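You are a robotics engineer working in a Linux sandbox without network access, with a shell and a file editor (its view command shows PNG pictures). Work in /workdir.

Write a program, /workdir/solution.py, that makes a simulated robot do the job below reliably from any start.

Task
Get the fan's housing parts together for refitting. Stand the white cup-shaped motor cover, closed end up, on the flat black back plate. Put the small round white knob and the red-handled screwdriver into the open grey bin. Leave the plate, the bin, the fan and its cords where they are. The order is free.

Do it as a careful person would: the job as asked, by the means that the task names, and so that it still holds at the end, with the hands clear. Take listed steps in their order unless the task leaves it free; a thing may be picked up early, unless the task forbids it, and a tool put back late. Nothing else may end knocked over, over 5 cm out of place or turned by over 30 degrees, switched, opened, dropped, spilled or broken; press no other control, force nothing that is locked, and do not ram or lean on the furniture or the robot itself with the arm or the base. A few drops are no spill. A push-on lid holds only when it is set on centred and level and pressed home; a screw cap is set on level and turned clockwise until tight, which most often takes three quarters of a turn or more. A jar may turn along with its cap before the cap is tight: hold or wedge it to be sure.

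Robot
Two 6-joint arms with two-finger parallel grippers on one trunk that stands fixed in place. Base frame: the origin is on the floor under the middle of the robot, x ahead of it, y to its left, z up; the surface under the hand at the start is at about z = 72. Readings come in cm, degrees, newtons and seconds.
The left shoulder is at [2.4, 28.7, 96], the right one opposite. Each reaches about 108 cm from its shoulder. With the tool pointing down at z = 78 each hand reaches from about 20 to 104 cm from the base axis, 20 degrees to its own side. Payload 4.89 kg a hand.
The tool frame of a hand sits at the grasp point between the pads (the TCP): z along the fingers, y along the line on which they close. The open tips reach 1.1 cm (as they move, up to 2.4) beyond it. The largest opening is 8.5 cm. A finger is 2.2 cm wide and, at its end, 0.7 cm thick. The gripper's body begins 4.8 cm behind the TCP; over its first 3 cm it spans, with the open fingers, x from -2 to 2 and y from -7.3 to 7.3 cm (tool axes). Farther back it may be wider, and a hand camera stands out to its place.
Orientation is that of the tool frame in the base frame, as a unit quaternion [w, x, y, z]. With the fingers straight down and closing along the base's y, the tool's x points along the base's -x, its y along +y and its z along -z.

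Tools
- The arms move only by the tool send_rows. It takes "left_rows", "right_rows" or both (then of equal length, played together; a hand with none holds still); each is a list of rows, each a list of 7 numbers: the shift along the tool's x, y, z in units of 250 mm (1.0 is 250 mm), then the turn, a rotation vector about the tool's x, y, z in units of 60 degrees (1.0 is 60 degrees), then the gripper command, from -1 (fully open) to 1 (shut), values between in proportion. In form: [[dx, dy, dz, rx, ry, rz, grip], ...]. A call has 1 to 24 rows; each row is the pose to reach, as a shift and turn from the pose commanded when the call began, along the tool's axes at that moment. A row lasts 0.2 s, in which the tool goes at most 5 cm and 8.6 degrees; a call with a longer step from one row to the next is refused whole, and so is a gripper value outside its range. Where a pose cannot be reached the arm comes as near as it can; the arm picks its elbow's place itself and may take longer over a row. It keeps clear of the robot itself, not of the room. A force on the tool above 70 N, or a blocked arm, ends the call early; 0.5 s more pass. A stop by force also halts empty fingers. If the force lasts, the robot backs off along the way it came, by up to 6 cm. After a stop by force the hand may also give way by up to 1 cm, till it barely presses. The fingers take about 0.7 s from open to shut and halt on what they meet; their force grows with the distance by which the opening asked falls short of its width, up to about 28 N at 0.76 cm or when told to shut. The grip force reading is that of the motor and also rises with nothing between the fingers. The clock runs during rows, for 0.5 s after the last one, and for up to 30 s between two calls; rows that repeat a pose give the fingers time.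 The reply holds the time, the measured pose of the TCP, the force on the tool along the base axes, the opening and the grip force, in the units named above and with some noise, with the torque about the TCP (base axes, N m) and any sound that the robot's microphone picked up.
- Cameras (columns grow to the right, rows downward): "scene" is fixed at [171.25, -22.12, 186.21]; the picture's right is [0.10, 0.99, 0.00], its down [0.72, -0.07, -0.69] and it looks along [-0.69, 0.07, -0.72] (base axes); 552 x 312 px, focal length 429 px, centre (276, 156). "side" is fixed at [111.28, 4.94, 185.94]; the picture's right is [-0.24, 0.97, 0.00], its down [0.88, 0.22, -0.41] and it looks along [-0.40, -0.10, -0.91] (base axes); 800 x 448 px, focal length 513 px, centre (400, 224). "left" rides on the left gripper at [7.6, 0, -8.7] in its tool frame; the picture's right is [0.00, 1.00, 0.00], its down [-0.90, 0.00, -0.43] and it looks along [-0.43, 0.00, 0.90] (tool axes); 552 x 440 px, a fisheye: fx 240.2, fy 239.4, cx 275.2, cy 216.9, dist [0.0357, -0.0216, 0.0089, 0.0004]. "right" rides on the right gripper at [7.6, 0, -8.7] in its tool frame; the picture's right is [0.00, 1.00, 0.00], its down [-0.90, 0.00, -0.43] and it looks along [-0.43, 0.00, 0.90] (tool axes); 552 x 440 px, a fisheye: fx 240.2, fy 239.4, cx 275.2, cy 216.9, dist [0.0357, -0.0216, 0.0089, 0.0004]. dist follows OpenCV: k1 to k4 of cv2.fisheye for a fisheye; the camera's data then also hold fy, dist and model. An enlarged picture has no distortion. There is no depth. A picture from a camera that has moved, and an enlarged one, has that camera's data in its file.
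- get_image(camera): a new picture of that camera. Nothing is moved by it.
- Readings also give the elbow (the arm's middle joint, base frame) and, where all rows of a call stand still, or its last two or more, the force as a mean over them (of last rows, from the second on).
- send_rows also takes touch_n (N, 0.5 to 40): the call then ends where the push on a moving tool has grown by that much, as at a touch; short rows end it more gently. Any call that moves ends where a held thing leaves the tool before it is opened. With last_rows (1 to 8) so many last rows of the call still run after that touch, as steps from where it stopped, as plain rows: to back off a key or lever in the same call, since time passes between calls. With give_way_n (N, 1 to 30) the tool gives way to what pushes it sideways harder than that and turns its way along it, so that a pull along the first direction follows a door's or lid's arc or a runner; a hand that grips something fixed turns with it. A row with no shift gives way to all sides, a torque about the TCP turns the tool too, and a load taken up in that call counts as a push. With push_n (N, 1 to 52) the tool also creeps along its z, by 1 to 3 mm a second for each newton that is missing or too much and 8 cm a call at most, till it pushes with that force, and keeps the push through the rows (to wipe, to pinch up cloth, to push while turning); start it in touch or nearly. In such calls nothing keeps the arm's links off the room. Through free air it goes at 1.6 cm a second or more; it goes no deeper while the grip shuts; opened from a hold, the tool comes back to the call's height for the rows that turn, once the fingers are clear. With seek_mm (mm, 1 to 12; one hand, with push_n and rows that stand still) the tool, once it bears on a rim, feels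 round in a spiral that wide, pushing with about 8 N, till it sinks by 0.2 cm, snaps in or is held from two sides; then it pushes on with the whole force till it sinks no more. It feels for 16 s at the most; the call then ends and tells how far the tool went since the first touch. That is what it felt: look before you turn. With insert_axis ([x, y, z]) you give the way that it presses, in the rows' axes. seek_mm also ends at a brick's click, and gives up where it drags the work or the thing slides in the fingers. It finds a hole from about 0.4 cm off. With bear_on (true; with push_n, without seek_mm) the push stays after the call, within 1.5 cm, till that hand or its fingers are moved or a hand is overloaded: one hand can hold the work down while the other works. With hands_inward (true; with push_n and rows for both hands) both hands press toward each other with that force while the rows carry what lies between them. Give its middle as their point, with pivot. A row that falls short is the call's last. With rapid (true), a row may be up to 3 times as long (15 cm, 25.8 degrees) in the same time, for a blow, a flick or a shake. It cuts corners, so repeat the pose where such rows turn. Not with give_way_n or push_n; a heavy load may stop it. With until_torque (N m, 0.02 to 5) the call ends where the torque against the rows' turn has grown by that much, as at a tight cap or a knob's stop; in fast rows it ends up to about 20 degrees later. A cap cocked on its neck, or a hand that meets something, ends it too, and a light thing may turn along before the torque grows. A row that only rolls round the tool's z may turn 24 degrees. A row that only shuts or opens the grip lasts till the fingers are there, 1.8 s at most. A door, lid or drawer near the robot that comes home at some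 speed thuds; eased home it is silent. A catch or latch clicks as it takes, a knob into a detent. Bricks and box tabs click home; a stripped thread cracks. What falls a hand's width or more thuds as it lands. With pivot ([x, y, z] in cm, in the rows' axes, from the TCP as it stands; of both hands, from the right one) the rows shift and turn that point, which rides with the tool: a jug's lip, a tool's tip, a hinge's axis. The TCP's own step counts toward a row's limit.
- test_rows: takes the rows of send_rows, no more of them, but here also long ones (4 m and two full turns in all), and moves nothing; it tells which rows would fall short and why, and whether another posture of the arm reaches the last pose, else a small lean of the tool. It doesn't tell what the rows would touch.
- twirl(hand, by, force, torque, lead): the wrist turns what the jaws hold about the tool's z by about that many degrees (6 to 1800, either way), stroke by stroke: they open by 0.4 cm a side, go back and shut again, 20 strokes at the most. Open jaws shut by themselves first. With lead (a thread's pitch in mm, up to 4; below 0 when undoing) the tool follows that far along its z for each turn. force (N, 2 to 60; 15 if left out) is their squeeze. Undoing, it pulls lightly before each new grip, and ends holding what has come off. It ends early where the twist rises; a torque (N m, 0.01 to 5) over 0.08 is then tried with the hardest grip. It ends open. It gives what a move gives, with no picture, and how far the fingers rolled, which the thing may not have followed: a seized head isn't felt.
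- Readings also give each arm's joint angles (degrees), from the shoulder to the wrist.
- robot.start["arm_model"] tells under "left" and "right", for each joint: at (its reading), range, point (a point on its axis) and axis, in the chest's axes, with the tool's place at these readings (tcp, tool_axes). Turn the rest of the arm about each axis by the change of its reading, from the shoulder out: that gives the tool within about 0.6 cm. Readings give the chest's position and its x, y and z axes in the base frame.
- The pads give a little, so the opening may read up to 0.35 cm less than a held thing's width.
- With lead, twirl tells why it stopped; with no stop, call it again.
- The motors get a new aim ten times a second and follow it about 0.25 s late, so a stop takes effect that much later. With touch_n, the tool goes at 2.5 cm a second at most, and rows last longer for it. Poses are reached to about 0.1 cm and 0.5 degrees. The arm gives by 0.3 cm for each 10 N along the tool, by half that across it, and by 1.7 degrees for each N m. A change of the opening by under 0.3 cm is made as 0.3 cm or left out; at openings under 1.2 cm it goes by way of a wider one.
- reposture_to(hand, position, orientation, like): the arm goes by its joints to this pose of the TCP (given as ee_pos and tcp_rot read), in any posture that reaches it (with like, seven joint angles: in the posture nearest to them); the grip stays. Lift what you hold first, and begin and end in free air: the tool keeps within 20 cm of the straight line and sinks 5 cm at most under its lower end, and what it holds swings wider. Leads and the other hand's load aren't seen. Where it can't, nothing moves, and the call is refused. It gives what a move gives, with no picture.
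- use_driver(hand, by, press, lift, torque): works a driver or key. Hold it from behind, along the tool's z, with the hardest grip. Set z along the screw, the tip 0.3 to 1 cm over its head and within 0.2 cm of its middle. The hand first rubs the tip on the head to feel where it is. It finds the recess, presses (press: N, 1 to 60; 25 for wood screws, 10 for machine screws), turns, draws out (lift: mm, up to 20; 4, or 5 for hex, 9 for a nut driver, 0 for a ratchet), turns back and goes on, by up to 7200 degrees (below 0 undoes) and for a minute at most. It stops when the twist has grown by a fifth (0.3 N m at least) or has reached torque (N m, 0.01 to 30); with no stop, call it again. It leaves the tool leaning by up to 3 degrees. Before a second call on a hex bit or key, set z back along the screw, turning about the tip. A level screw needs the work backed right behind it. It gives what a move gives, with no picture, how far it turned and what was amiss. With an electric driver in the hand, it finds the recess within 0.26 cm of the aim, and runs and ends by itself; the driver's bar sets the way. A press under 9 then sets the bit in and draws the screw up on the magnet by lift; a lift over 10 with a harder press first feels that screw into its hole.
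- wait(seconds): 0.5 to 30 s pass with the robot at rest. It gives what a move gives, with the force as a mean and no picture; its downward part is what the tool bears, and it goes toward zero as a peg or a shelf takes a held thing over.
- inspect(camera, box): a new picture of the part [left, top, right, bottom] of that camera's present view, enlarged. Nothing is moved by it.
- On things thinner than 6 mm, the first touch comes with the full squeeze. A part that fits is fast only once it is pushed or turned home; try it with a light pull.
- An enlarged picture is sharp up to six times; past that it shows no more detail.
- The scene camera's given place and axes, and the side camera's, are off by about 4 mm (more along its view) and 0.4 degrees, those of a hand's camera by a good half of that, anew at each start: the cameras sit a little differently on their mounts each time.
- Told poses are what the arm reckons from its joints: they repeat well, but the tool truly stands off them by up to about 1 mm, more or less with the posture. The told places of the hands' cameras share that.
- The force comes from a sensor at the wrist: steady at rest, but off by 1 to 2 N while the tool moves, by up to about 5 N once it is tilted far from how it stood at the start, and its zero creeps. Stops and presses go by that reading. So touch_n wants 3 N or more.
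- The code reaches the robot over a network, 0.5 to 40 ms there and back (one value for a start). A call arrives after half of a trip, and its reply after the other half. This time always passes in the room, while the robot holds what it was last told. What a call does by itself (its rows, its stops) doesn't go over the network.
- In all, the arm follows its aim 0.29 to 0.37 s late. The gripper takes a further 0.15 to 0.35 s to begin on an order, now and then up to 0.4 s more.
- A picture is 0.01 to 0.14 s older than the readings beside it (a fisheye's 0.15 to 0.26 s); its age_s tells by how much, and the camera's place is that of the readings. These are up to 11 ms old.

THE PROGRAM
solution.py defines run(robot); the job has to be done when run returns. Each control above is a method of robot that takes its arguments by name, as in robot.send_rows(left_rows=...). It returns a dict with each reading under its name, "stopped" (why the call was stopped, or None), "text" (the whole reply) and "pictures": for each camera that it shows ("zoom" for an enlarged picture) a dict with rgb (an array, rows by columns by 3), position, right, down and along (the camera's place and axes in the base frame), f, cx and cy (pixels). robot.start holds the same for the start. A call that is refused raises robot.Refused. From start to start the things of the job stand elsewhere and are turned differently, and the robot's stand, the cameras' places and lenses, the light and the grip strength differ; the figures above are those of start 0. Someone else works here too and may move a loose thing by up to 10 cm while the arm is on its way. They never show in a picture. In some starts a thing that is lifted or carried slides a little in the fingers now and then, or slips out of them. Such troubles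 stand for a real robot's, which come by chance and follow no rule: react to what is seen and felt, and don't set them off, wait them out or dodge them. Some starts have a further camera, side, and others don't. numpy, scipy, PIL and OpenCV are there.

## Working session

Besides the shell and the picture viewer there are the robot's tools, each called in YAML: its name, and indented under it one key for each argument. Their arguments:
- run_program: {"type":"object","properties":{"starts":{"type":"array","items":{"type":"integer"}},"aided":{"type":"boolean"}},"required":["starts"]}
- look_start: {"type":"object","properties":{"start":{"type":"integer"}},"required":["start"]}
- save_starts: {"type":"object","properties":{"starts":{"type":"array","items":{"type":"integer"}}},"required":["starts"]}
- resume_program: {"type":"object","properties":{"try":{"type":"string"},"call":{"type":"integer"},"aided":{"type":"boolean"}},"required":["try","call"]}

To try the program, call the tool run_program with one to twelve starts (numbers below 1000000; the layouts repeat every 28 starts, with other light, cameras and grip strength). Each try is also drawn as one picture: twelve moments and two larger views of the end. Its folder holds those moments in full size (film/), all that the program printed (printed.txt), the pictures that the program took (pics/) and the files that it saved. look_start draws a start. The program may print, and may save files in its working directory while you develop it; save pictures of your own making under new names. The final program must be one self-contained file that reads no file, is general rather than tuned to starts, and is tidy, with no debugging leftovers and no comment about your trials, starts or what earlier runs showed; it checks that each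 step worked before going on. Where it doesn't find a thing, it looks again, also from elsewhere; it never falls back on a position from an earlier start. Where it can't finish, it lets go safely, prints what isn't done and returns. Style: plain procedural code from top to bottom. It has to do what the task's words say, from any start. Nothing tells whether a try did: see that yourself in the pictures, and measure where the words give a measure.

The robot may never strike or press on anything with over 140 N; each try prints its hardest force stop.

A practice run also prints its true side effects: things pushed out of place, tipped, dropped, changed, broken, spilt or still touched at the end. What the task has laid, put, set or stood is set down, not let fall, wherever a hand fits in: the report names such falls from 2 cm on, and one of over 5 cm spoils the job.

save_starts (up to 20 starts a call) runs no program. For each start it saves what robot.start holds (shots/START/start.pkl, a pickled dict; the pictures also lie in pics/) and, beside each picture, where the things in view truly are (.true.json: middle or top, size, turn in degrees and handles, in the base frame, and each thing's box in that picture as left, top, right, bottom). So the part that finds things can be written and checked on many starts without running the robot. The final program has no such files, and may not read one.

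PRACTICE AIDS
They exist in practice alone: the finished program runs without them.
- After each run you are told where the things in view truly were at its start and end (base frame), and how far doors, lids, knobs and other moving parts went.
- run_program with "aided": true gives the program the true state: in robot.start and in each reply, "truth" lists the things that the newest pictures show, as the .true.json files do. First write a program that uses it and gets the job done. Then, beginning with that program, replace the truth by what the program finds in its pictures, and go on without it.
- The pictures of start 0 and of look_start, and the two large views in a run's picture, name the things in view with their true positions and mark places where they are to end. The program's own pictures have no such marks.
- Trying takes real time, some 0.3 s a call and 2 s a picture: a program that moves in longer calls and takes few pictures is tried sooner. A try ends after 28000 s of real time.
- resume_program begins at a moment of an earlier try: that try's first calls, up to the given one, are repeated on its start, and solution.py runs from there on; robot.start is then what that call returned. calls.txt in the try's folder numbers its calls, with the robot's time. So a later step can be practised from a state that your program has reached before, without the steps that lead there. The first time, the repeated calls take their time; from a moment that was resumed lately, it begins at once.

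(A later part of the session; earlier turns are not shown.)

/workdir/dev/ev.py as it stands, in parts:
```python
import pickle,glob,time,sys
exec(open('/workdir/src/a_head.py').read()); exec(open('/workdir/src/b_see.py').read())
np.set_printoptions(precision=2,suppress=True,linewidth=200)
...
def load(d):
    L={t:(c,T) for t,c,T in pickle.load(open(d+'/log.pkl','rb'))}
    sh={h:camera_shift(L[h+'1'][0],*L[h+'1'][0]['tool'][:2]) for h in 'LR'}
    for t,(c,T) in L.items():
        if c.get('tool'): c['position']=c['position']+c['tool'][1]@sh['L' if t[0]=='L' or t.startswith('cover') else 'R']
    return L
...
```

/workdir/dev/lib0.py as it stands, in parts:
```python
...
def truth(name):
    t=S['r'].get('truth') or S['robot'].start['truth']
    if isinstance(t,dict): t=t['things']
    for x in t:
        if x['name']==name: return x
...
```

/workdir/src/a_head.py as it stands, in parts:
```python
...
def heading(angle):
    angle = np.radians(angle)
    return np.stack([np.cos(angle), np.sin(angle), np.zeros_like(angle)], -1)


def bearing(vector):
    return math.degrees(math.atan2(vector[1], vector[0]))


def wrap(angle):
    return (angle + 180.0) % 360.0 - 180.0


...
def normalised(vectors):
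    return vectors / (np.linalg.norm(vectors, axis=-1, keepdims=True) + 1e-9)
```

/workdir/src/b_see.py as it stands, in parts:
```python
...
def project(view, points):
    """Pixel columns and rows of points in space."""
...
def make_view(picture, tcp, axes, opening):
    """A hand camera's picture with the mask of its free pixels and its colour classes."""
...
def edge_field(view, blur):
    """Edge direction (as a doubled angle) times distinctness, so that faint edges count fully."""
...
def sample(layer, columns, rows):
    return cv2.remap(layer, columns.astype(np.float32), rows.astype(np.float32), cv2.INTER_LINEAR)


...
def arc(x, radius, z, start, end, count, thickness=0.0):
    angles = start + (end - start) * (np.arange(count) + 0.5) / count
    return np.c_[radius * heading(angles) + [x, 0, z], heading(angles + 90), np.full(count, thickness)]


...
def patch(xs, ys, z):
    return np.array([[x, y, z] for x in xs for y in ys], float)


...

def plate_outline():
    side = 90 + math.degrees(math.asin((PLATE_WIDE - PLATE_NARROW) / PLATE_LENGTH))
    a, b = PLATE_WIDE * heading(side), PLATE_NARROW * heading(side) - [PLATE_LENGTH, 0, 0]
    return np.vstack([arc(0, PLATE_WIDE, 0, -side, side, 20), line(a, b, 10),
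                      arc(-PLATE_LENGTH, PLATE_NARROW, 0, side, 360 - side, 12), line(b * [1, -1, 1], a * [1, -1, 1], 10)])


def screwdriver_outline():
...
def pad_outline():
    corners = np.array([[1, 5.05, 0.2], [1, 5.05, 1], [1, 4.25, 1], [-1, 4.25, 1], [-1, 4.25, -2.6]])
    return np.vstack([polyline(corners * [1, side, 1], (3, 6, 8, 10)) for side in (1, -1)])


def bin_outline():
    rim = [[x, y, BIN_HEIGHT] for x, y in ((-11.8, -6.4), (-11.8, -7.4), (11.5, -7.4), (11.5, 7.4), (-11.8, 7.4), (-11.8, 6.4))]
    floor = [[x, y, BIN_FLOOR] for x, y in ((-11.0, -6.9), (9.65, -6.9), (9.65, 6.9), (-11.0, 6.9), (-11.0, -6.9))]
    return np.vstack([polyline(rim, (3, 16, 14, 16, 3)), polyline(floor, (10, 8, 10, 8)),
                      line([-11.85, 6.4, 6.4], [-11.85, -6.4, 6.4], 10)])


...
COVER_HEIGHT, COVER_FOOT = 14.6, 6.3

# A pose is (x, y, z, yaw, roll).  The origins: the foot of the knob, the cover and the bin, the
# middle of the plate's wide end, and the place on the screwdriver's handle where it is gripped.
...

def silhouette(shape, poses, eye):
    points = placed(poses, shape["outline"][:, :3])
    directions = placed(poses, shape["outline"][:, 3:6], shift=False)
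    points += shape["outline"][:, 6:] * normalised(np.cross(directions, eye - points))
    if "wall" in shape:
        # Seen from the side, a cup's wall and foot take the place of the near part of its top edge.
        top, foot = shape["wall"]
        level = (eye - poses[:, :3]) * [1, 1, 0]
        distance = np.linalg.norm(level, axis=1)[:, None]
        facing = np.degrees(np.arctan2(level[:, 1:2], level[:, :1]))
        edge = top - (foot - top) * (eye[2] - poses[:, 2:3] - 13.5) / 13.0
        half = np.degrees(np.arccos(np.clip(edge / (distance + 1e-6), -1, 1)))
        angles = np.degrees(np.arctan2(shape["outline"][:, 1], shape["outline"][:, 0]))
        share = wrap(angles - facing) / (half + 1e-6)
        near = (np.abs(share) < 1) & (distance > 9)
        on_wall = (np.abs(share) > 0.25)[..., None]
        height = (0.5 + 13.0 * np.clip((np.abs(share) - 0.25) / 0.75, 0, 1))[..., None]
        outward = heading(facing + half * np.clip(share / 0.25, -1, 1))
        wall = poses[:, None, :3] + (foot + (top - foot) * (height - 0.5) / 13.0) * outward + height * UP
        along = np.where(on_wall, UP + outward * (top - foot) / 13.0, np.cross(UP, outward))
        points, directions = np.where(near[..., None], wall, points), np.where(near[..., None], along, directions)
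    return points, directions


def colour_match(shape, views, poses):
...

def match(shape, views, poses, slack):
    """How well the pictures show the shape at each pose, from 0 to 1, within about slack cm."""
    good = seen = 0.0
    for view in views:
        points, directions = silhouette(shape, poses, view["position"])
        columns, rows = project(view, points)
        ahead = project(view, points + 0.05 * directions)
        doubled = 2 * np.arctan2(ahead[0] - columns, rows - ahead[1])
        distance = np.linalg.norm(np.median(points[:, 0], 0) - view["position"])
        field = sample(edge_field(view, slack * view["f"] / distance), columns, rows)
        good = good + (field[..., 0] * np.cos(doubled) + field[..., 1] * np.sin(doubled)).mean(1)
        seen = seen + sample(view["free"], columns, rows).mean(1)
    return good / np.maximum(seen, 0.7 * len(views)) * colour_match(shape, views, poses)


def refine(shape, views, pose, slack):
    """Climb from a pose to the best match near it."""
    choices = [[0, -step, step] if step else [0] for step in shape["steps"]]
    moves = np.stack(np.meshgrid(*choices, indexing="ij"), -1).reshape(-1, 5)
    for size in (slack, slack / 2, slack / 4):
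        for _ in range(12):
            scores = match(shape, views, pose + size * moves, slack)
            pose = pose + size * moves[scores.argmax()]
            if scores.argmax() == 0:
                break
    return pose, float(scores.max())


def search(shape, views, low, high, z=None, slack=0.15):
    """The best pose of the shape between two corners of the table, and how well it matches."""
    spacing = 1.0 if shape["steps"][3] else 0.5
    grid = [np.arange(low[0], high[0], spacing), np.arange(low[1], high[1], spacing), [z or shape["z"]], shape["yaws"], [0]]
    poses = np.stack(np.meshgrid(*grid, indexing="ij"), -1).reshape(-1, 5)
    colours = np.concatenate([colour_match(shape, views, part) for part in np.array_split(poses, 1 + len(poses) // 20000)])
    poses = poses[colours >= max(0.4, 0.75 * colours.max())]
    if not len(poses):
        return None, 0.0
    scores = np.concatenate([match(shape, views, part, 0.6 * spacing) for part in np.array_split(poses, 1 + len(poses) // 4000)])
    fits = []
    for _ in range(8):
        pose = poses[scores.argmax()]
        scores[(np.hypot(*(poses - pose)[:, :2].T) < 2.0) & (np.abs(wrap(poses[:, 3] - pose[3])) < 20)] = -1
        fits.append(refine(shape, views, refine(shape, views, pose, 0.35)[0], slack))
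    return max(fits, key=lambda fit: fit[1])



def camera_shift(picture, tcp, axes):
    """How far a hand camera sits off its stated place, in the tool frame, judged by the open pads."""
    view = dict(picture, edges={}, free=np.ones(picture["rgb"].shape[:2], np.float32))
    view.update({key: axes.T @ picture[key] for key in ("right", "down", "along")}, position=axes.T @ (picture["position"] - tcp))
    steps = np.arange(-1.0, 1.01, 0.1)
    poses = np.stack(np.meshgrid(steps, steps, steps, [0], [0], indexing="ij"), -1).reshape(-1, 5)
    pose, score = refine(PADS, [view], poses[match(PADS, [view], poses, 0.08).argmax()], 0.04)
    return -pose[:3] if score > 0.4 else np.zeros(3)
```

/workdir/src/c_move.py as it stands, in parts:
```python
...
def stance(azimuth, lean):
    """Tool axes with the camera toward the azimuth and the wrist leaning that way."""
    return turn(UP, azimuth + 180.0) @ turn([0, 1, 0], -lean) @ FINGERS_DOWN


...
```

View /workdir/dev/t.png

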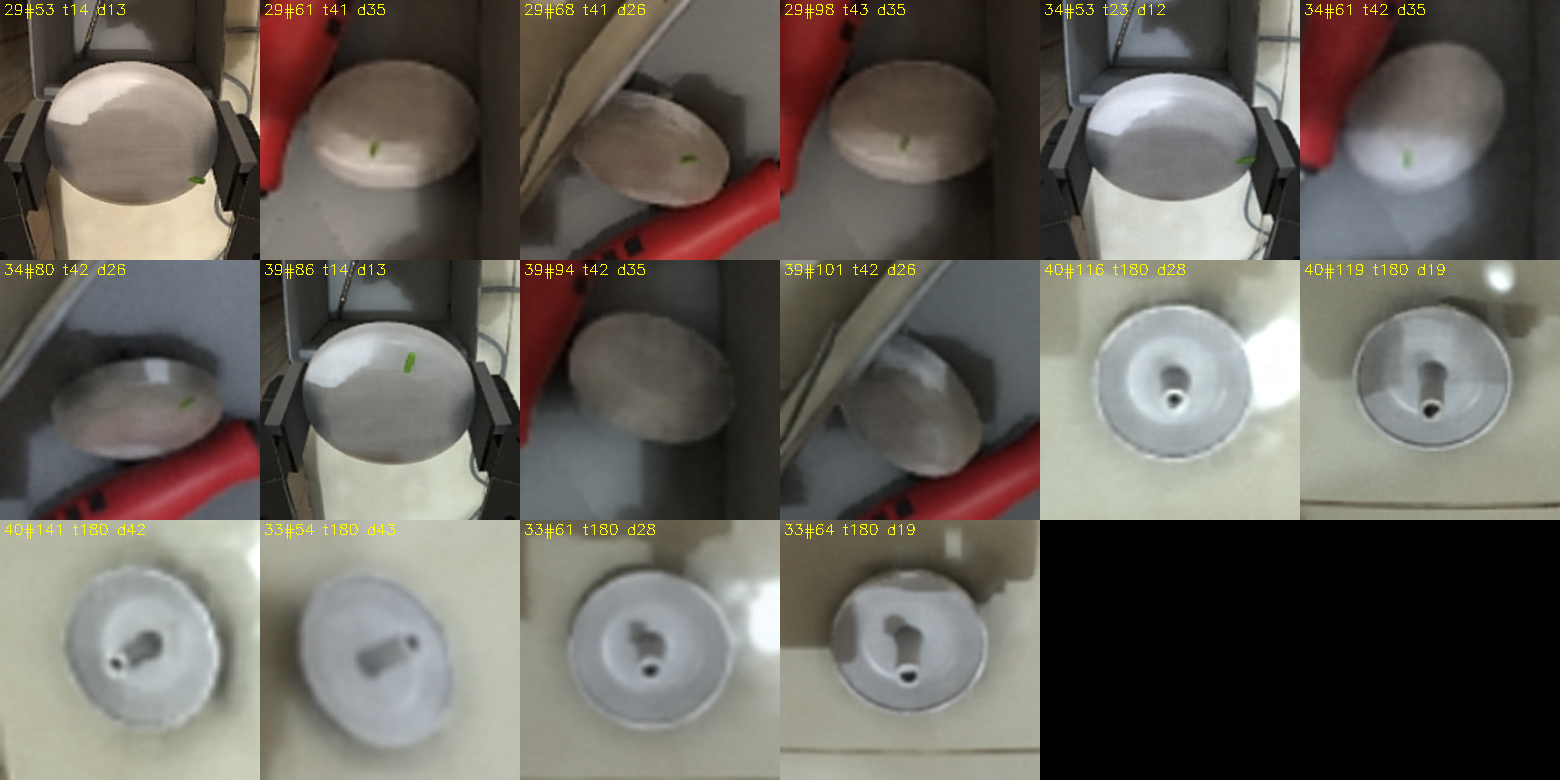

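```bash
cd /workdir && cp -r src src_v1 && cp dev/hooks.py dev/hooks_v1.py && python - <<'E'
s=open('src/b_see.py').read()
a=s.index("# A pose is (x, y, z, yaw, roll)."); b=s.index("def silhouette")
s=s[:a]+'''# A pose is (x, y, z, yaw, roll).  The origins: the middle of the knob's rim, the foot of the cover
# and of the bin, the middle of the plate's wide end, and the gripping place on the screwdriver's handle.
# The knob may rest on its stem, on its cap or tipped over on its rim.
KNOB = dict(name="knob", colour="white", steps=[1, 1, 0, 12, 0], least=0.45,
            rests=rests(2.65) + rests(0.85) + rests(2.2, range(0, 360, 20), 42.0),
            outline=arc(0, 2.75, 0, 0, 360, 48, 0.35), inside=patch([-1.4, 0, 1.4], [-1.4, 0, 1.4], 0.4))
COVER = dict(name="motor cover", colour="white", steps=[1, 1, 0, 0, 0], least=0.35, rests=rests(0.0), wall=(5.25, 5.9),
             outline=arc(0, 4.0, 13.3, 0, 360, 64, 1.1), inside=patch([-2.8, 0, 2.8], [-2.8, 0, 2.8], COVER_HEIGHT))
PLATE = dict(name="back plate", colour="black", steps=[1, 1, 0, 5, 0], least=0.4, rests=rests(0.0, range(0, 360, 6)),
             outline=plate_outline(), inside=patch([-10, -7, -4, 0, 4], [-3.5, 0, 3.5], 0.6))
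SCREWDRIVER = dict(name="screwdriver", colour="red", steps=[1, 1, 0, 8, 0], least=0.35, rests=rests(1.55, range(0, 360, 9)),
                   outline=screwdriver_outline(), inside=patch([-4, -2, 0, 2, 4], [0], 0.4))
BIN = dict(name="bin", colour="grey", steps=[1, 1, 0, 5, 4], least=0.35, rests=rests(0.3, range(-84, 90, 6)),
           outline=bin_outline(), inside=patch([-6, -2, 2, 6, 9], [-4, 0, 4], 8))
PADS = dict(colour="free", steps=[1, 1, 1, 0, 0], outline=pad_outline(), inside=patch([0], [-4.25, 4.25], -1))


def placed(poses, points, shift=True):
    """Points of a thing's own frame at each of the poses."""
    yaw, roll = np.radians(poses[:, 3:4]), np.radians(poses[:, 4:5])
    y = points[:, 1] * np.cos(roll) - points[:, 2] * np.sin(roll)
    z = points[:, 1] * np.sin(roll) + points[:, 2] * np.cos(roll)
    world = np.stack([points[:, 0] * np.cos(yaw) - y * np.sin(yaw), points[:, 0] * np.sin(yaw) + y * np.cos(yaw), z], -1)
    return world + poses[:, None, :3] if shift else world


'''+s[b:]
s=s.replace('''def plate_outline():''','''def rests(height, yaws=(0.0,), roll=0.0):
    return [(height, yaw, roll) for yaw in yaws]


def plate_outline():''')
a=s.index("def search("); b=s.index("def camera_shift")
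s=s[:a]+'''def search(shape, views, near, span, ground=TABLE):
    """The shape's best pose on the ground within span of a place, and how well it matches."""
    spacing = 1.0 if len(shape["rests"]) > 30 else 0.5
    offsets = np.arange(-span, span, spacing)
    places = patch(near[0] + offsets, near[1] + offsets, ground)
    poses = np.vstack([np.c_[places + height * UP, np.tile((yaw, roll), (len(places), 1))] for height, yaw, roll in shape["rests"]])
    colours = np.concatenate([colour_match(shape, views, part) for part in np.array_split(poses, 1 + len(poses) // 20000)])
    poses = poses[colours >= max(0.4, 0.75 * colours.max())]
    if not len(poses):
        return None, 0.0
    scores = np.concatenate([match(shape, views, part, 0.6 * spacing) for part in np.array_split(poses, 1 + len(poses) // 4000)])
    fits = []
    for _ in range(8):
        pose = poses[scores.argmax()]
        scores[(np.hypot(*(poses - pose)[:, :2].T) < 2.0) & (np.abs(wrap(poses[:, 3] - pose[3])) < 25) & (poses[:, 2] == pose[2])] = -1
        fits.append(refine(shape, views, refine(shape, views, pose, 0.35)[0], 0.15))
    return max(fits, key=lambda fit: fit[1])


'''+s[b:]
open('src/b_see.py','w').write(s)
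E
cat > dev/truth.py <<'E'
def true_pose(shape,T):
    t = T.get({'knob': 'speed knob', 'bin': 'parts bin', 'screwdriver': 'cross-head screwdriver'}.get(shape['name'], shape['name']))
    if not t: return None
    c = np.array(t['centre']); yaw = t['yaw'] - 90; n = shape['name']
    if n == 'back plate': return np.r_[(c + 6.05 * heading(yaw))[:2], 72, yaw, 0]
    if n == 'screwdriver':
        return np.r_[(c - 5.0 * heading(yaw) * np.sin(np.radians(t['tilt'])))[:2], c[2] - 5.0 * np.cos(np.radians(t['tilt'])), yaw, 0]
    if n == 'bin': return np.r_[c[0], c[1] + 6.25 * np.sin(np.radians(t['tilt'])), c[2] - 6.25, yaw + 180, t['tilt']]
    if n == 'knob':
        a = np.array(t['handles'][0]) - c; tl = np.radians(t['tilt']); b = bearing(a) if 3 < t['tilt'] < 177 else -90
        return np.r_[c + 0.9 * (np.sin(tl) * heading(b) + np.cos(tl) * UP), b + 90, t['tilt'] % 180]
    return np.r_[c[:2], t['foot_top_z'][0], 0, t['tilt']]
E
cat > dev/base.py <<'E'
import pickle,glob,time,sys,json,os
for _f in sorted(glob.glob('/workdir/src/[a-z]_*.py')): exec(open(_f).read())
exec(open('/workdir/dev/truth.py').read())
np.set_printoptions(precision=2,suppress=True,linewidth=200)
SH={s['name']:s for s in (KNOB,COVER,PLATE,SCREWDRIVER,BIN)}
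def rd(d): return pickle.load(open(d+'/log.pkl','rb'))[1]
def VV(L,n): c=L[n][2]; return make_view(c,*c['tool'])
def F(v,n=1): return 'None' if v is None else '['+' '.join(f'{x:.{n}f}' for x in v)+']'
def err(p,q):
    if p is None or q is None: return None
    e=p-q; e[3]=wrap(e[3]); return e
def draw(view,shape,pose,im=None,col=(0,255,0)):
    if im is None:
        im=view['rgb'][...,::-1].copy(); im[view['free']==0]=im[view['free']==0]//2+np.array([60,0,0],np.uint8)
    if pose is None: return im
    u,v=project(view,silhouette(shape,pose[None],view['position'])[0][0])
    for a,b in zip(u,v): cv2.circle(im,(int(round(a)),int(round(b))),1,col,-1)
    return im
def sheet(ims,cols,size=400,f='/workdir/dev/t.png'):
    o=[]
    for im in ims:
        k=size/im.shape[1]; o.append(cv2.resize(im,None,fx=k,fy=k,interpolation=cv2.INTER_AREA))
    H=max(i.shape[0] for i in o); o=[np.pad(i,((0,H-i.shape[0]),(0,size-i.shape[1]),(0,0))) for i in o]
    while len(o)%cols: o.append(o[0]*0)
    cv2.imwrite(f,np.vstack([np.hstack(o[i:i+cols]) for i in range(0,len(o),cols)]))
E
cat > dev/t4.py <<'E'
exec(open('/workdir/dev/base.py').read())
for d in sorted(glob.glob('runs/012_*')):
    L=rd(d); print(d); seen=set()
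    for i,e in enumerate(L):
        if e[0]=='fit' and e[1]=='knob':
            n=e[2][0]; v=VV(L,n); q=true_pose(KNOB,L[n][3]); lo,hi=e[5][:2]; span=(hi[0]-lo[0])/2
            inbin=span==11; key=(span,round(v['position'][2]/3),round(q[4]/10),round(q[2]))
            if key in seen: continue
            seen.add(key)
            g=TABLE+0.75 if inbin else TABLE; t0=time.time()
            p,s=search(dict(KNOB,colour='free') if inbin else KNOB,[v],(lo+hi)/2,span,g)
            print(' ',i,'bin' if inbin else span,f'cam z{v["position"][2]:.0f}','true',F(q),f'old {e[4]:.2f} new {s:.2f}',F(err(p,q),1),f'{time.time()-t0:.1f}s')
E
python dev/t4.py
```

```text
runs/012_start29
  38 bin cam z109 true [59.4 -18.8 74.6 0.0 0.0] old 0.34 new 0.48 [4.0 -19.8 0.3 -50.5 42.0] 0.5s
  41 33.0 cam z120 true [59.4 -18.8 74.6 0.0 0.0] old 0.73 new 0.78 [0.7 0.2 -1.8 -5.4 0.0] 2.7s
  44 12.000000000000004 cam z100 true [59.4 -18.8 74.6 0.0 0.0] old 0.70 new 0.70 [0.1 0.0 0.0 -6.0 0.0] 0.5s
  47 12.000000000000004 cam z90 true [59.4 -18.8 74.6 0.0 0.0] old 0.61 new 0.69 [0.1 0.2 -0.4 174.1 42.0] 0.5s
  63 10.999999999999996 cam z109 true [60.4 -36.5 75.2 -81.9 41.0] old 0.31 new 0.57 [-0.2 -0.1 -1.0 11.1 1.0] 0.2s
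  66 33.0 cam z121 true [60.4 -36.5 75.2 -81.9 41.0] old 0.46 new 0.63 [21.9 -6.4 -1.0 177.8 1.0] 2.5s
  69 12.0 cam z99 true [60.4 -36.5 75.2 -81.9 41.0] old 0.38 new 0.51 [-0.4 -1.0 -1.0 17.8 1.0] 0.4s
  87 bin cam z109 true [60.4 -36.5 75.2 -81.9 41.0] old 0.33 new 0.53 [-0.0 -0.3 -0.2 10.5 1.0] 0.5s
  93 12.000000000000004 cam z99 true [60.4 -36.5 75.2 -81.9 41.0] old 0.43 new 0.49 [11.9 8.0 -1.0 167.1 1.0] 0.4s
runs/012_start30
runs/012_start33
  38 10.999999999999996 cam z109 true [47.1 -30.9 74.6 0.0 0.0] old 0.41 new 0.44 [10.4 -12.1 -0.4 74.1 42.0] 0.2s
  41 33.0 cam z121 true [47.1 -30.9 74.6 0.0 0.0] old 0.59 new 0.75 [48.3 8.7 -0.4 66.9 42.0] 2.4s
  44 12.0 cam z100 true [47.1 -30.9 74.6 0.0 0.0] old 0.75 new 0.78 [-0.1 -0.1 -0.4 -177.2 42.0] 0.5s
  47 12.0 cam z90 true [47.1 -30.9 74.6 0.0 0.0] old 0.64 new 0.66 [-0.0 0.1 0.0 3.8 0.0] 0.4s
  56 10.999999999999996 cam z109 true [47.7 -23.9 72.8 0.0 0.0] old 0.39 new 0.46 [9.5 -19.0 1.4 -110.8 42.0] 0.2s
  59 33.0 cam z121 true [47.7 -23.9 72.8 0.0 0.0] old 0.80 new 0.84 [0.1 -0.1 0.0 0.2 0.0] 2.3s
  62 12.0 cam z101 true [47.7 -23.9 72.8 0.0 0.0] old 0.50 new 0.68 [-0.2 -0.2 0.0 0.0 0.0] 0.5s
  65 12.0 cam z91 true [47.7 -23.9 72.8 0.0 0.0] old 0.61 new 0.71 [4.8 -9.0 1.4 3.2 42.0] 0.4s
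  77 11.000000000000004 cam z109 true [47.7 -23.9 72.8 0.0 0.0] old 0.41 new 0.46 [9.2 -19.0 1.4 -114.9 42.0] 0.2s
  98 bin cam z109 true [47.8 -23.7 72.8 0.0 0.0] old 0.39 new 0.43 [9.5 -19.4 2.2 -104.9 42.0] 0.4s
runs/012_start34
  38 bin cam z109 true [69.6 -22.5 74.6 0.0 0.0] old 0.33 new 0.51 [-1.6 -11.2 0.3 -55.2 42.0] 0.4s
  41 33.0 cam z121 true [69.6 -22.5 74.6 0.0 0.0] old 0.74 new 0.79 [0.7 0.1 -1.8 8.1 0.0] 2.2s
  44 12.0 cam z99 true [69.6 -22.5 74.6 0.0 0.0] old 0.74 new 0.74 [-0.0 0.0 -0.4 177.4 42.0] 0.4s
  47 12.0 cam z89 true [69.6 -22.5 74.6 0.0 0.0] old 0.59 new 0.59 [0.0 0.0 0.0 -3.9 0.0] 0.3s
  63 bin cam z109 true [65.6 -32.6 75.0 -33.7 42.0] old 0.34 new 0.68 [-0.1 0.2 -0.0 152.3 0.0] 0.4s
  66 33.0 cam z121 true [65.6 -32.6 75.0 -33.7 42.0] old 0.43 new 0.70 [29.3 19.5 -0.8 170.1 0.0] 2.2s
  69 12.0 cam z99 true [65.6 -32.6 75.0 -33.7 42.0] old 0.36 new 0.40 [18.8 9.2 -0.8 75.5 0.0] 0.4s
runs/012_start39
  71 10.999999999999996 cam z109 true [53.8 -4.5 74.6 0.0 0.0] old 0.24 new 0.45 [17.1 -26.6 -0.4 87.4 42.0] 0.1s
  74 33.0 cam z121 true [53.8 -4.5 74.6 0.0 0.0] old 0.75 new 0.82 [0.0 0.7 -1.8 2.6 0.0] 2.4s
  77 12.0 cam z101 true [53.8 -4.5 74.6 0.0 0.0] old 0.72 new 0.77 [-0.0 0.0 -0.4 171.3 42.0] 0.5s
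  80 12.0 cam z91 true [53.8 -4.5 74.6 0.0 0.0] old 0.73 new 0.73 [0.1 -0.1 0.0 -12.2 0.0] 0.4s
  96 11.000000000000004 cam z109 true [60.0 -25.9 75.0 254.1 42.0] old 0.26 new 0.53 [-0.1 -0.3 -0.8 -15.7 0.0] 0.1s
  99 33.0 cam z121 true [60.0 -25.9 75.0 254.1 42.0] old 0.44 new 0.69 [30.7 17.1 -0.8 -118.3 0.0] 2.3s
  102 12.0 cam z99 true [60.0 -25.9 75.0 254.1 42.0] old 0.38 new 0.47 [-7.9 6.3 -0.8 -52.9 0.0] 0.3s
  108 bin cam z109 true [60.0 -25.9 75.0 254.1 42.0] old 0.27 new 0.50 [-0.2 -0.3 -0.0 -10.3 0.0] 0.4s
  114 11.999999999999996 cam z99 true [60.0 -25.9 75.0 254.1 42.0] old 0.36 new 0.44 [-7.8 6.2 -0.8 -59.3 0.0] 0.3s
runs/012_start40
  87 bin cam z110 true [47.1 -15.7 74.6 0.0 0.0] old 0.29 new 0.43 [46.4 -11.6 0.3 77.5 42.0] 0.4s
  90 33.0 cam z121 true [47.1 -15.7 74.6 0.0 0.0] old 0.69 new 0.72 [-0.0 0.4 -1.8 -8.1 0.0] 2.7s
  93 12.0 cam z101 true [47.1 -15.7 74.6 0.0 0.0] old 0.77 new 0.77 [-0.0 0.1 -0.4 177.0 42.0] 0.6s
  96 12.0 cam z91 true [47.1 -15.7 74.6 0.0 0.0] old 0.78 new 0.78 [0.1 0.1 0.0 -1.2 0.0] 0.5s
  111 bin cam z110 true [57.4 -7.8 72.8 0.0 0.0] old 0.28 new 0.41 [36.1 -19.7 2.2 65.9 42.0] 0.5s
  114 33.0 cam z121 true [57.4 -7.8 72.8 0.0 0.0] old 0.79 new 0.85 [0.1 0.0 0.0 -4.8 0.0] 2.9s
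  117 11.999999999999996 cam z101 true [57.4 -7.8 72.8 0.0 0.0] old 0.45 new 0.74 [-0.1 0.1 0.0 9.4 0.0] 0.5s
  120 12.0 cam z91 true [57.4 -7.8 72.8 0.0 0.0] old 0.59 new 0.76 [0.1 0.0 0.0 -5.8 0.0] 0.5s
```

```bash
cd /workdir && cat > dev/t5.py <<'E'
exec(open('/workdir/dev/base.py').read())
ims=[]
for s,i in ((29,66),(33,41),(33,65),(34,66),(39,99),(29,93)):
    L=rd(f'runs/012_start{s}'); e=L[i]; n=e[2][0]; v=VV(L,n); lo,hi=e[5][:2]; span=(hi[0]-lo[0])/2
    p,sc=search(KNOB,[v],(lo+hi)/2,span); im=draw(v,KNOB,p,None,(0,0,255)); ims.append(im)
sheet(ims,3,552)
E
python dev/t5.py
```

```text
(no output)
```

View /workdir/dev/t.png

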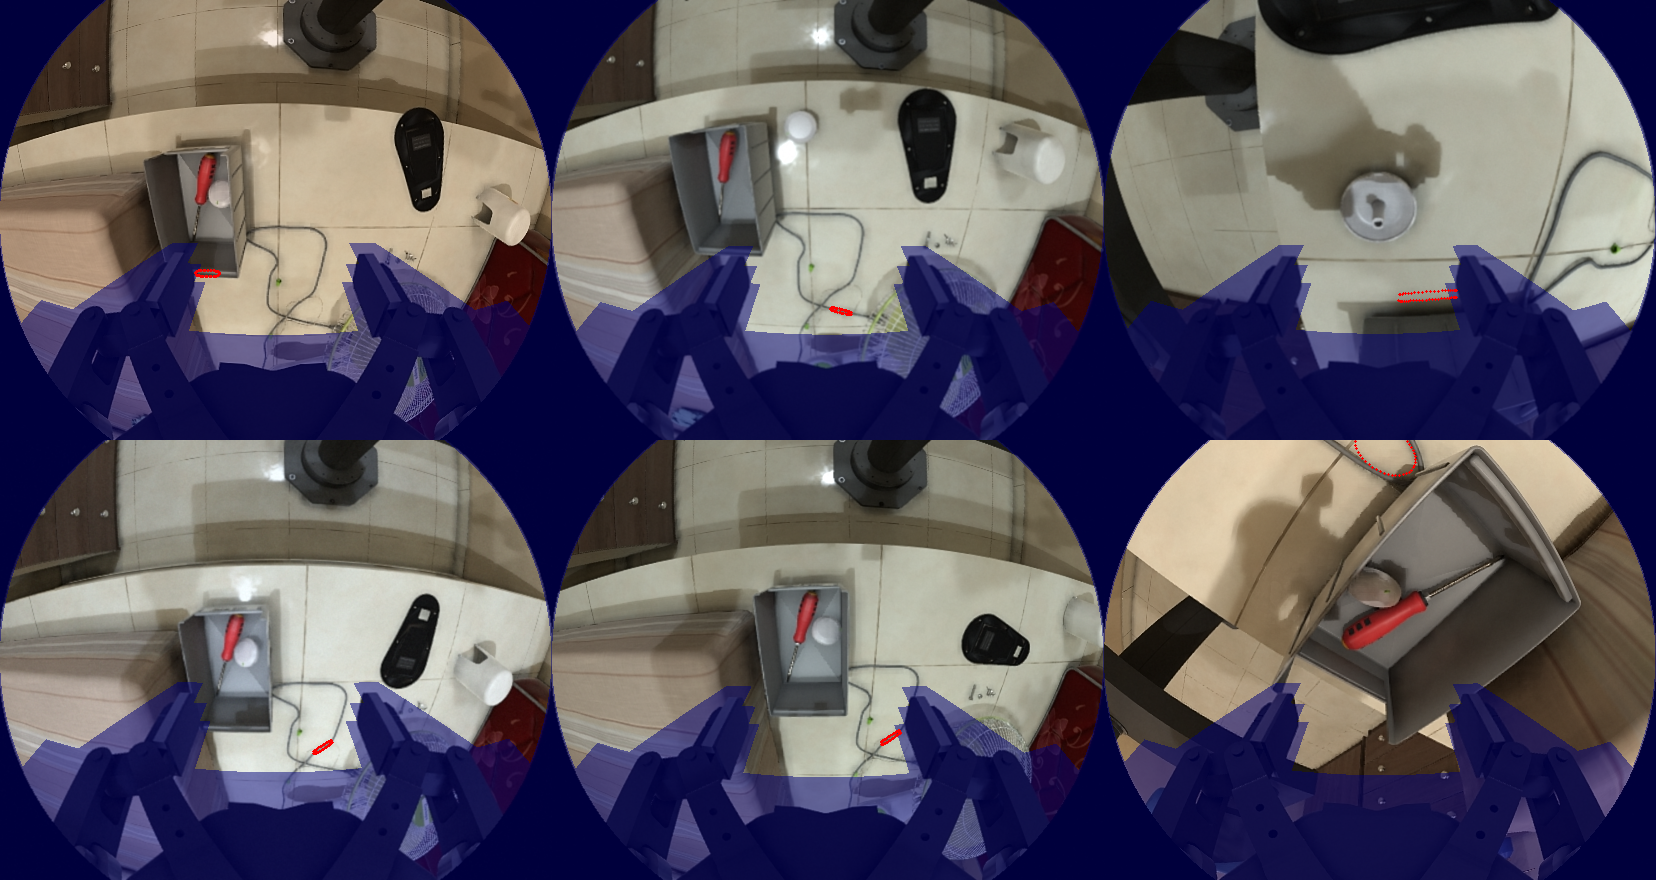

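```bash
cd /workdir && python - <<'E'
s=open('src/b_see.py').read()
a=s.index("def match("); b=s.index("def refine")
s=s[:a]+'''def match(shape, views, poses, slack):
    """How well the pictures show the shape at each pose, from 0 to 1, within about slack cm."""
    good = seen = 0.0
    normals = placed(poses, UP[None], shift=False)[:, 0]
    for view in views:
        points, directions = silhouette(shape, poses, view["position"])
        columns, rows = project(view, points)
        ahead = project(view, points + 0.05 * directions)
        doubled = 2 * np.arctan2(ahead[0] - columns, rows - ahead[1])
        distance = np.linalg.norm(np.median(points[:, 0], 0) - view["position"])
        field = sample(edge_field(view, slack * view["f"] / distance), columns, rows)
        # An outline seen edge-on would fit any straight line, so it counts for less.
        facing = np.minimum(np.abs((normals * normalised(view["position"] - poses[:, :3])).sum(1)) / 0.65, 1.0)
        good = good + facing * (field[..., 0] * np.cos(doubled) + field[..., 1] * np.sin(doubled)).mean(1)
        seen = seen + sample(view["free"], columns, rows).mean(1)
    return good / np.maximum(seen, 0.7 * len(views)) * colour_match(shape, views, poses) * (0.6 + 0.4 * normals[:, 2])


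'''+s[b:]
open('src/b_see.py','w').write(s)
E
python dev/t4.py | cut -c1-150
```

```text
runs/012_start29
  38 bin cam z109 true [59.4 -18.8 74.6 0.0 0.0] old 0.34 new 0.43 [4.0 -19.8 0.3 -50.5 42.0] 0.5s
  41 33.0 cam z120 true [59.4 -18.8 74.6 0.0 0.0] old 0.73 new 0.78 [0.7 0.2 -1.8 -5.4 0.0] 2.9s
  44 12.000000000000004 cam z100 true [59.4 -18.8 74.6 0.0 0.0] old 0.70 new 0.70 [0.1 0.0 0.0 -6.0 0.0] 0.6s
  47 12.000000000000004 cam z90 true [59.4 -18.8 74.6 0.0 0.0] old 0.61 new 0.62 [0.0 0.1 0.0 -2.4 0.0] 0.5s
  63 10.999999999999996 cam z109 true [60.4 -36.5 75.2 -81.9 41.0] old 0.31 new 0.52 [-0.2 -0.1 -1.0 11.1 1.0] 0.2s
  66 33.0 cam z121 true [60.4 -36.5 75.2 -81.9 41.0] old 0.46 new 0.56 [1.3 -1.0 -2.3 75.6 -41.0] 2.7s
  69 12.0 cam z99 true [60.4 -36.5 75.2 -81.9 41.0] old 0.38 new 0.40 [0.3 -1.1 -2.3 79.5 -41.0] 0.4s
  87 bin cam z109 true [60.4 -36.5 75.2 -81.9 41.0] old 0.33 new 0.48 [-0.0 -0.3 -0.2 10.5 1.0] 0.5s
  93 12.000000000000004 cam z99 true [60.4 -36.5 75.2 -81.9 41.0] old 0.43 new 0.44 [0.2 -0.7 -2.3 83.7 -41.0] 0.4s
runs/012_start30
runs/012_start33
  38 10.999999999999996 cam z109 true [47.1 -30.9 74.6 0.0 0.0] old 0.41 new 0.40 [10.8 -13.0 0.0 3.3 0.0] 0.2s
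  41 33.0 cam z121 true [47.1 -30.9 74.6 0.0 0.0] old 0.59 new 0.67 [0.1 -0.4 -1.8 -5.7 0.0] 2.7s
  44 12.0 cam z100 true [47.1 -30.9 74.6 0.0 0.0] old 0.75 new 0.76 [-0.1 -0.1 0.0 -2.1 0.0] 0.6s
  47 12.0 cam z90 true [47.1 -30.9 74.6 0.0 0.0] old 0.64 new 0.66 [-0.0 0.1 0.0 3.8 0.0] 0.5s
  56 10.999999999999996 cam z109 true [47.7 -23.9 72.8 0.0 0.0] old 0.39 new 0.41 [10.3 -18.9 0.0 2.6 0.0] 0.2s
  59 33.0 cam z121 true [47.7 -23.9 72.8 0.0 0.0] old 0.80 new 0.84 [0.1 -0.1 0.0 0.2 0.0] 2.7s
  62 12.0 cam z101 true [47.7 -23.9 72.8 0.0 0.0] old 0.50 new 0.68 [-0.2 -0.2 0.0 0.0 0.0] 0.6s
  65 12.0 cam z91 true [47.7 -23.9 72.8 0.0 0.0] old 0.61 new 0.69 [-0.1 -0.2 0.0 2.7 0.0] 0.6s
  77 11.000000000000004 cam z109 true [47.7 -23.9 72.8 0.0 0.0] old 0.41 new 0.42 [10.1 -19.0 0.0 2.7 0.0] 0.2s
  98 bin cam z109 true [47.8 -23.7 72.8 0.0 0.0] old 0.39 new 0.42 [10.3 -19.3 0.8 -7.2 0.0] 0.5s
runs/012_start34
  38 bin cam z109 true [69.6 -22.5 74.6 0.0 0.0] old 0.33 new 0.46 [-1.6 -11.2 0.3 -55.2 42.0] 0.5s
  41 33.0 cam z121 true [69.6 -22.5 74.6 0.0 0.0] old 0.74 new 0.79 [0.7 0.1 -1.8 8.1 0.0] 2.6s
  44 12.0 cam z99 true [69.6 -22.5 74.6 0.0 0.0] old 0.74 new 0.74 [0.0 -0.0 0.0 -0.6 0.0] 0.5s
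  47 12.0 cam z89 true [69.6 -22.5 74.6 0.0 0.0] old 0.59 new 0.59 [0.0 0.0 0.0 -3.9 0.0] 0.5s
  63 bin cam z109 true [65.6 -32.6 75.0 -33.7 42.0] old 0.34 new 0.61 [-0.1 0.2 -0.0 152.3 0.0] 0.5s
  66 33.0 cam z121 true [65.6 -32.6 75.0 -33.7 42.0] old 0.43 new 0.63 [0.1 -0.1 -0.8 -9.8 0.0] 2.7s
  69 12.0 cam z99 true [65.6 -32.6 75.0 -33.7 42.0] old 0.36 new 0.37 [13.4 12.4 -0.3 29.6 -42.0] 0.5s
runs/012_start39
  71 10.999999999999996 cam z109 true [53.8 -4.5 74.6 0.0 0.0] old 0.24 new 0.40 [9.6 -24.9 -0.4 -56.9 42.0] 0.2s
  74 33.0 cam z121 true [53.8 -4.5 74.6 0.0 0.0] old 0.75 new 0.82 [0.0 0.7 -1.8 2.6 0.0] 2.9s
  77 12.0 cam z101 true [53.8 -4.5 74.6 0.0 0.0] old 0.72 new 0.72 [-0.0 -0.0 0.0 -14.6 0.0] 0.6s
  80 12.0 cam z91 true [53.8 -4.5 74.6 0.0 0.0] old 0.73 new 0.73 [0.1 -0.1 0.0 -12.2 0.0] 0.6s
  96 11.000000000000004 cam z109 true [60.0 -25.9 75.0 254.1 42.0] old 0.26 new 0.46 [-0.1 -0.3 -0.8 -15.7 0.0] 0.2s
  99 33.0 cam z121 true [60.0 -25.9 75.0 254.1 42.0] old 0.44 new 0.57 [0.8 -0.3 -2.1 105.9 -42.0] 3.0s
  102 12.0 cam z99 true [60.0 -25.9 75.0 254.1 42.0] old 0.38 new 0.42 [0.0 -0.9 -2.1 96.5 -42.0] 0.4s
  108 bin cam z109 true [60.0 -25.9 75.0 254.1 42.0] old 0.27 new 0.44 [-0.2 -0.3 -0.0 -10.6 0.0] 0.6s
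  114 11.999999999999996 cam z99 true [60.0 -25.9 75.0 254.1 42.0] old 0.36 new 0.41 [0.0 -1.2 -2.1 94.1 -42.0] 0.4s
runs/012_start40
  87 bin cam z110 true [47.1 -15.7 74.6 0.0 0.0] old 0.29 new 0.36 [46.4 -11.6 0.3 110.2 42.0] 0.5s
  90 33.0 cam z121 true [47.1 -15.7 74.6 0.0 0.0] old 0.69 new 0.72 [-0.0 0.4 -1.8 -8.1 0.0] 3.2s
  93 12.0 cam z101 true [47.1 -15.7 74.6 0.0 0.0] old 0.77 new 0.77 [-0.0 0.1 0.0 -4.2 0.0] 0.7s
  96 12.0 cam z91 true [47.1 -15.7 74.6 0.0 0.0] old 0.78 new 0.78 [0.1 0.1 0.0 -1.2 0.0] 0.6s
  111 bin cam z110 true [57.4 -7.8 72.8 0.0 0.0] old 0.28 new 0.33 [36.2 -19.6 2.2 76.6 42.0] 0.5s
  114 33.0 cam z121 true [57.4 -7.8 72.8 0.0 0.0] old 0.79 new 0.85 [0.1 0.0 0.0 -4.8 0.0] 2.9s
  117 11.999999999999996 cam z101 true [57.4 -7.8 72.8 0.0 0.0] old 0.45 new 0.74 [-0.1 0.1 0.0 9.4 0.0] 0.5s
  120 12.0 cam z91 true [57.4 -7.8 72.8 0.0 0.0] old 0.59 new 0.76 [0.1 0.0 0.0 -5.8 0.0] 0.5s
```

```bash
cd /workdir && cat > dev/ik.py <<'E'
exec(open('/workdir/dev/base.py').read())
from scipy.optimize import least_squares
D=pickle.load(open('/workdir/shots/0/start.pkl','rb')); M=D['arm_model']
def fk(h,q):
    m=M[h]; R=np.eye(3); t=np.zeros(3); P=[]
    for a,p,ax in zip(np.array(q)-m['at'],np.array(m['point'],float),np.array(m['axis'],float)):
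        P.append(R@p+t+[0,0,96]); Q=Rotation.from_rotvec(ax*a,degrees=True).as_matrix(); t=R@(p-Q@p)+t; R=R@Q
    return R@np.array(m['tcp'])+t+[0,0,96], R@np.array(m['tool_axes']).T, np.array(P)
def ik(h,p,R,q0=None):
    m=M[h]; lo,hi=np.array(m['range'],float).T; free=hi-lo>1; q=np.array(m['at'],float) if q0 is None else np.array(q0,float)
    def f(x):
        z=q.copy(); z[free]=x; a,B,_=fk(h,z); return np.r_[a-p,Rotation.from_matrix(B@R.T).as_rotvec(degrees=True)*0.5]
    r=least_squares(f,np.clip(q[free],lo[free]+1e-3,hi[free]-1e-3),bounds=(lo[free],hi[free])); q[free]=r.x
    return q,np.linalg.norm(r.fun)
def layouts():
    out=[]
    for s in range(28):
        T={}
        for f in glob.glob(f'/workdir/shots/{s}/pics/*.true.json'):
            for t in json.load(open(f))['things']: T[t['name']]=t
        out.append({n:true_pose(sh,T) for n,sh in SH.items()})
    return out
if __name__=='__main__':
    print(M['right']); print(fk('right',M['right']['at'])[:2])
    for s,l in enumerate(layouts()): print(s,*[f"{n[:5]}{F(None if p is None else p[[0,1,3]] if n=='back plate' else p[:2],0)}" for n,p in l.items()])
    for y in (-24,-10,0):
        o=[]
        for lean in (16,22,28,34,40):
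            x=95.; q=None
            while True:
                R=stance(183,lean); q,e=ik('right',np.array([x,y,73.55])-R[:,2],R,q)
                if e>0.1: break
                x+=0.5
            o.append((lean,x-0.5,round(math.hypot(x-6,y+42)-25.2*math.sin(math.radians(lean)),1)))
        print(y,o)
E
python dev/ik.py
```

```text
{'at': [-12.45, -8.52, 0.0, 103.3, 94.83, 90.1, -12.55], 'range': [[-170.0, 170.0], [-95.0, 112.0], [0.0, 0.0], [2.0, 164.0], [-66.0, 273.0], [-170.0, 170.0], [-175.0, 175.0]], 'point': [[6.0, -42.0, 0.0], [8.97, -28.52, 0.0], [8.97, -28.52, 0.0], [0.0, -39.96, 42.03], [38.15, -48.38, 38.77], [40.88, -35.98, 38.77], [50.65, -38.15, 28.78]], 'axis': [[0.0, 0.0, 1.0], [0.2156, 0.9765, 0.0], [0.0, 0.0, 0.0], [0.2156, 0.9765, 0.0], [-0.2156, -0.9765, 0.0], [-0.9765, 0.2156, -0.001], [0.0006, -0.002, -1.0]], 'slides': [False, False, False, False, False, False, False], 'tcp': [50.66, -38.18, 14.57], 'tool_axes': [[-1.0, -0.0019, -0.0006], [-0.0019, 1.0, -0.002], [0.0006, -0.002, -1.0]]}
(array([ 50.66, -38.18, 110.57]), array([[-1., -0.,  0.],
       [-0.,  1., -0.],
       [-0., -0., -1.]]))
0 knob[69 -25] motor[63 29] back [69 6 60] screw[93 -25] bin[67 -45]
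1 knob[59 -19] motor[64 35] back [48 6 -161] screw[88 -20] bin[62 -40]
2 knob[60 -8] motor[64 56] back [63 20 -244] screw[98 -10] bin[72 -30]
3 knob[54 -23] motor[59 43] back [54 1 -56] screw[83 -15] bin[57 -35]
4 knob[42 -28] motor[52 43] back [54 7 6] screw[83 -25] bin[57 -45]
5 knob[47 -31] motor[48 19] back [45 -5 -172] screw[83 -25] bin[57 -45]
6 knob[70 -22] motor[70 29] back [71 6 -10] screw[93 -15] bin[67 -35]
7 knob[49 -22] motor[58 40] back [50 -6 -102] screw[88 -15] bin[62 -35]
8 knob[53 -16] motor[56 52] back [57 10 49] screw[88 -15] bin[62 -35]
9 knob[42 -20] motor[43 40] back [55 5 22] screw[83 -15] bin[57 -35]
10 knob[53 -25] motor[58 33] back [44 2 -253] screw[78 -20] bin[52 -40]
11 knob[54 -4] motor[54 50] back [63 13 -104] screw[88 -10] bin[62 -30]
12 knob[47 -16] motor[49 36] back [51 14 76] screw[83 -10] bin[57 -30]
13 knob[68 -28] motor[69 40] back [59 -12 -182] screw[98 -25] bin[72 -45]
14 knob[67 -25] motor[70 32] back [63 -5 -60] screw[93 -20] bin[67 -40]
15 knob[72 -15] motor[58 40] back [67 20 69] screw[98 -10] bin[72 -30]
16 knob[43 -21] motor[61 24] back [43 -7 -87] screw[83 -20] bin[57 -40]
17 knob[45 -15] motor[51 54] back [56 18 23] screw[83 -10] bin[57 -30]
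18 knob[41 -25] motor[48 34] back [46 -5 -80] screw[78 -25] bin[52 -45]
19 knob[52 -27] motor[61 20] back [51 -8 -57] screw[83 -20] bin[57 -40]
20 knob[52 -18] motor[61 40] back [59 8 -155] screw[93 -15] bin[67 -35]
21 knob[68 -12] motor[75 49] back [70 17 -65] screw[98 -10] bin[72 -30]
22 knob[46 -9] motor[61 38] back [50 8 -190] screw[88 -15] bin[62 -35]
23 knob[47 -13] motor[59 52] back [54 2 -32] screw[83 -10] bin[57 -30]
24 knob[56 -16] motor[66 32] back [62 -1 -88] screw[93 -20] bin[67 -40]
25 knob[53 -28] motor[71 25] back [56 -10 -101] screw[93 -25] bin[67 -45]
26 knob[69 -10] motor[72 53] back [72 5 -90] screw[98 -10] bin[72 -30]
27 knob[59 -27] motor[58 46] back [69 12 -57] screw[98 -20] bin[72 -40]
-24 [(16, 103.5, 92.7), (22, 105.5, 92.2), (28, 107.5, 91.7), (34, 109.0, 91.0), (40, 110.0, 89.8)]
-10 [(16, 99.5, 92.4), (22, 101.5, 91.8), (28, 103.5, 91.3), (34, 105.0, 90.4), (40, 106.5, 89.7)]
0 [(16, 95.0, 91.9), (22, 97.5, 91.7), (28, 99.0, 90.7), (34, 101.0, 90.2), (40, 102.0, 89.0)]
```

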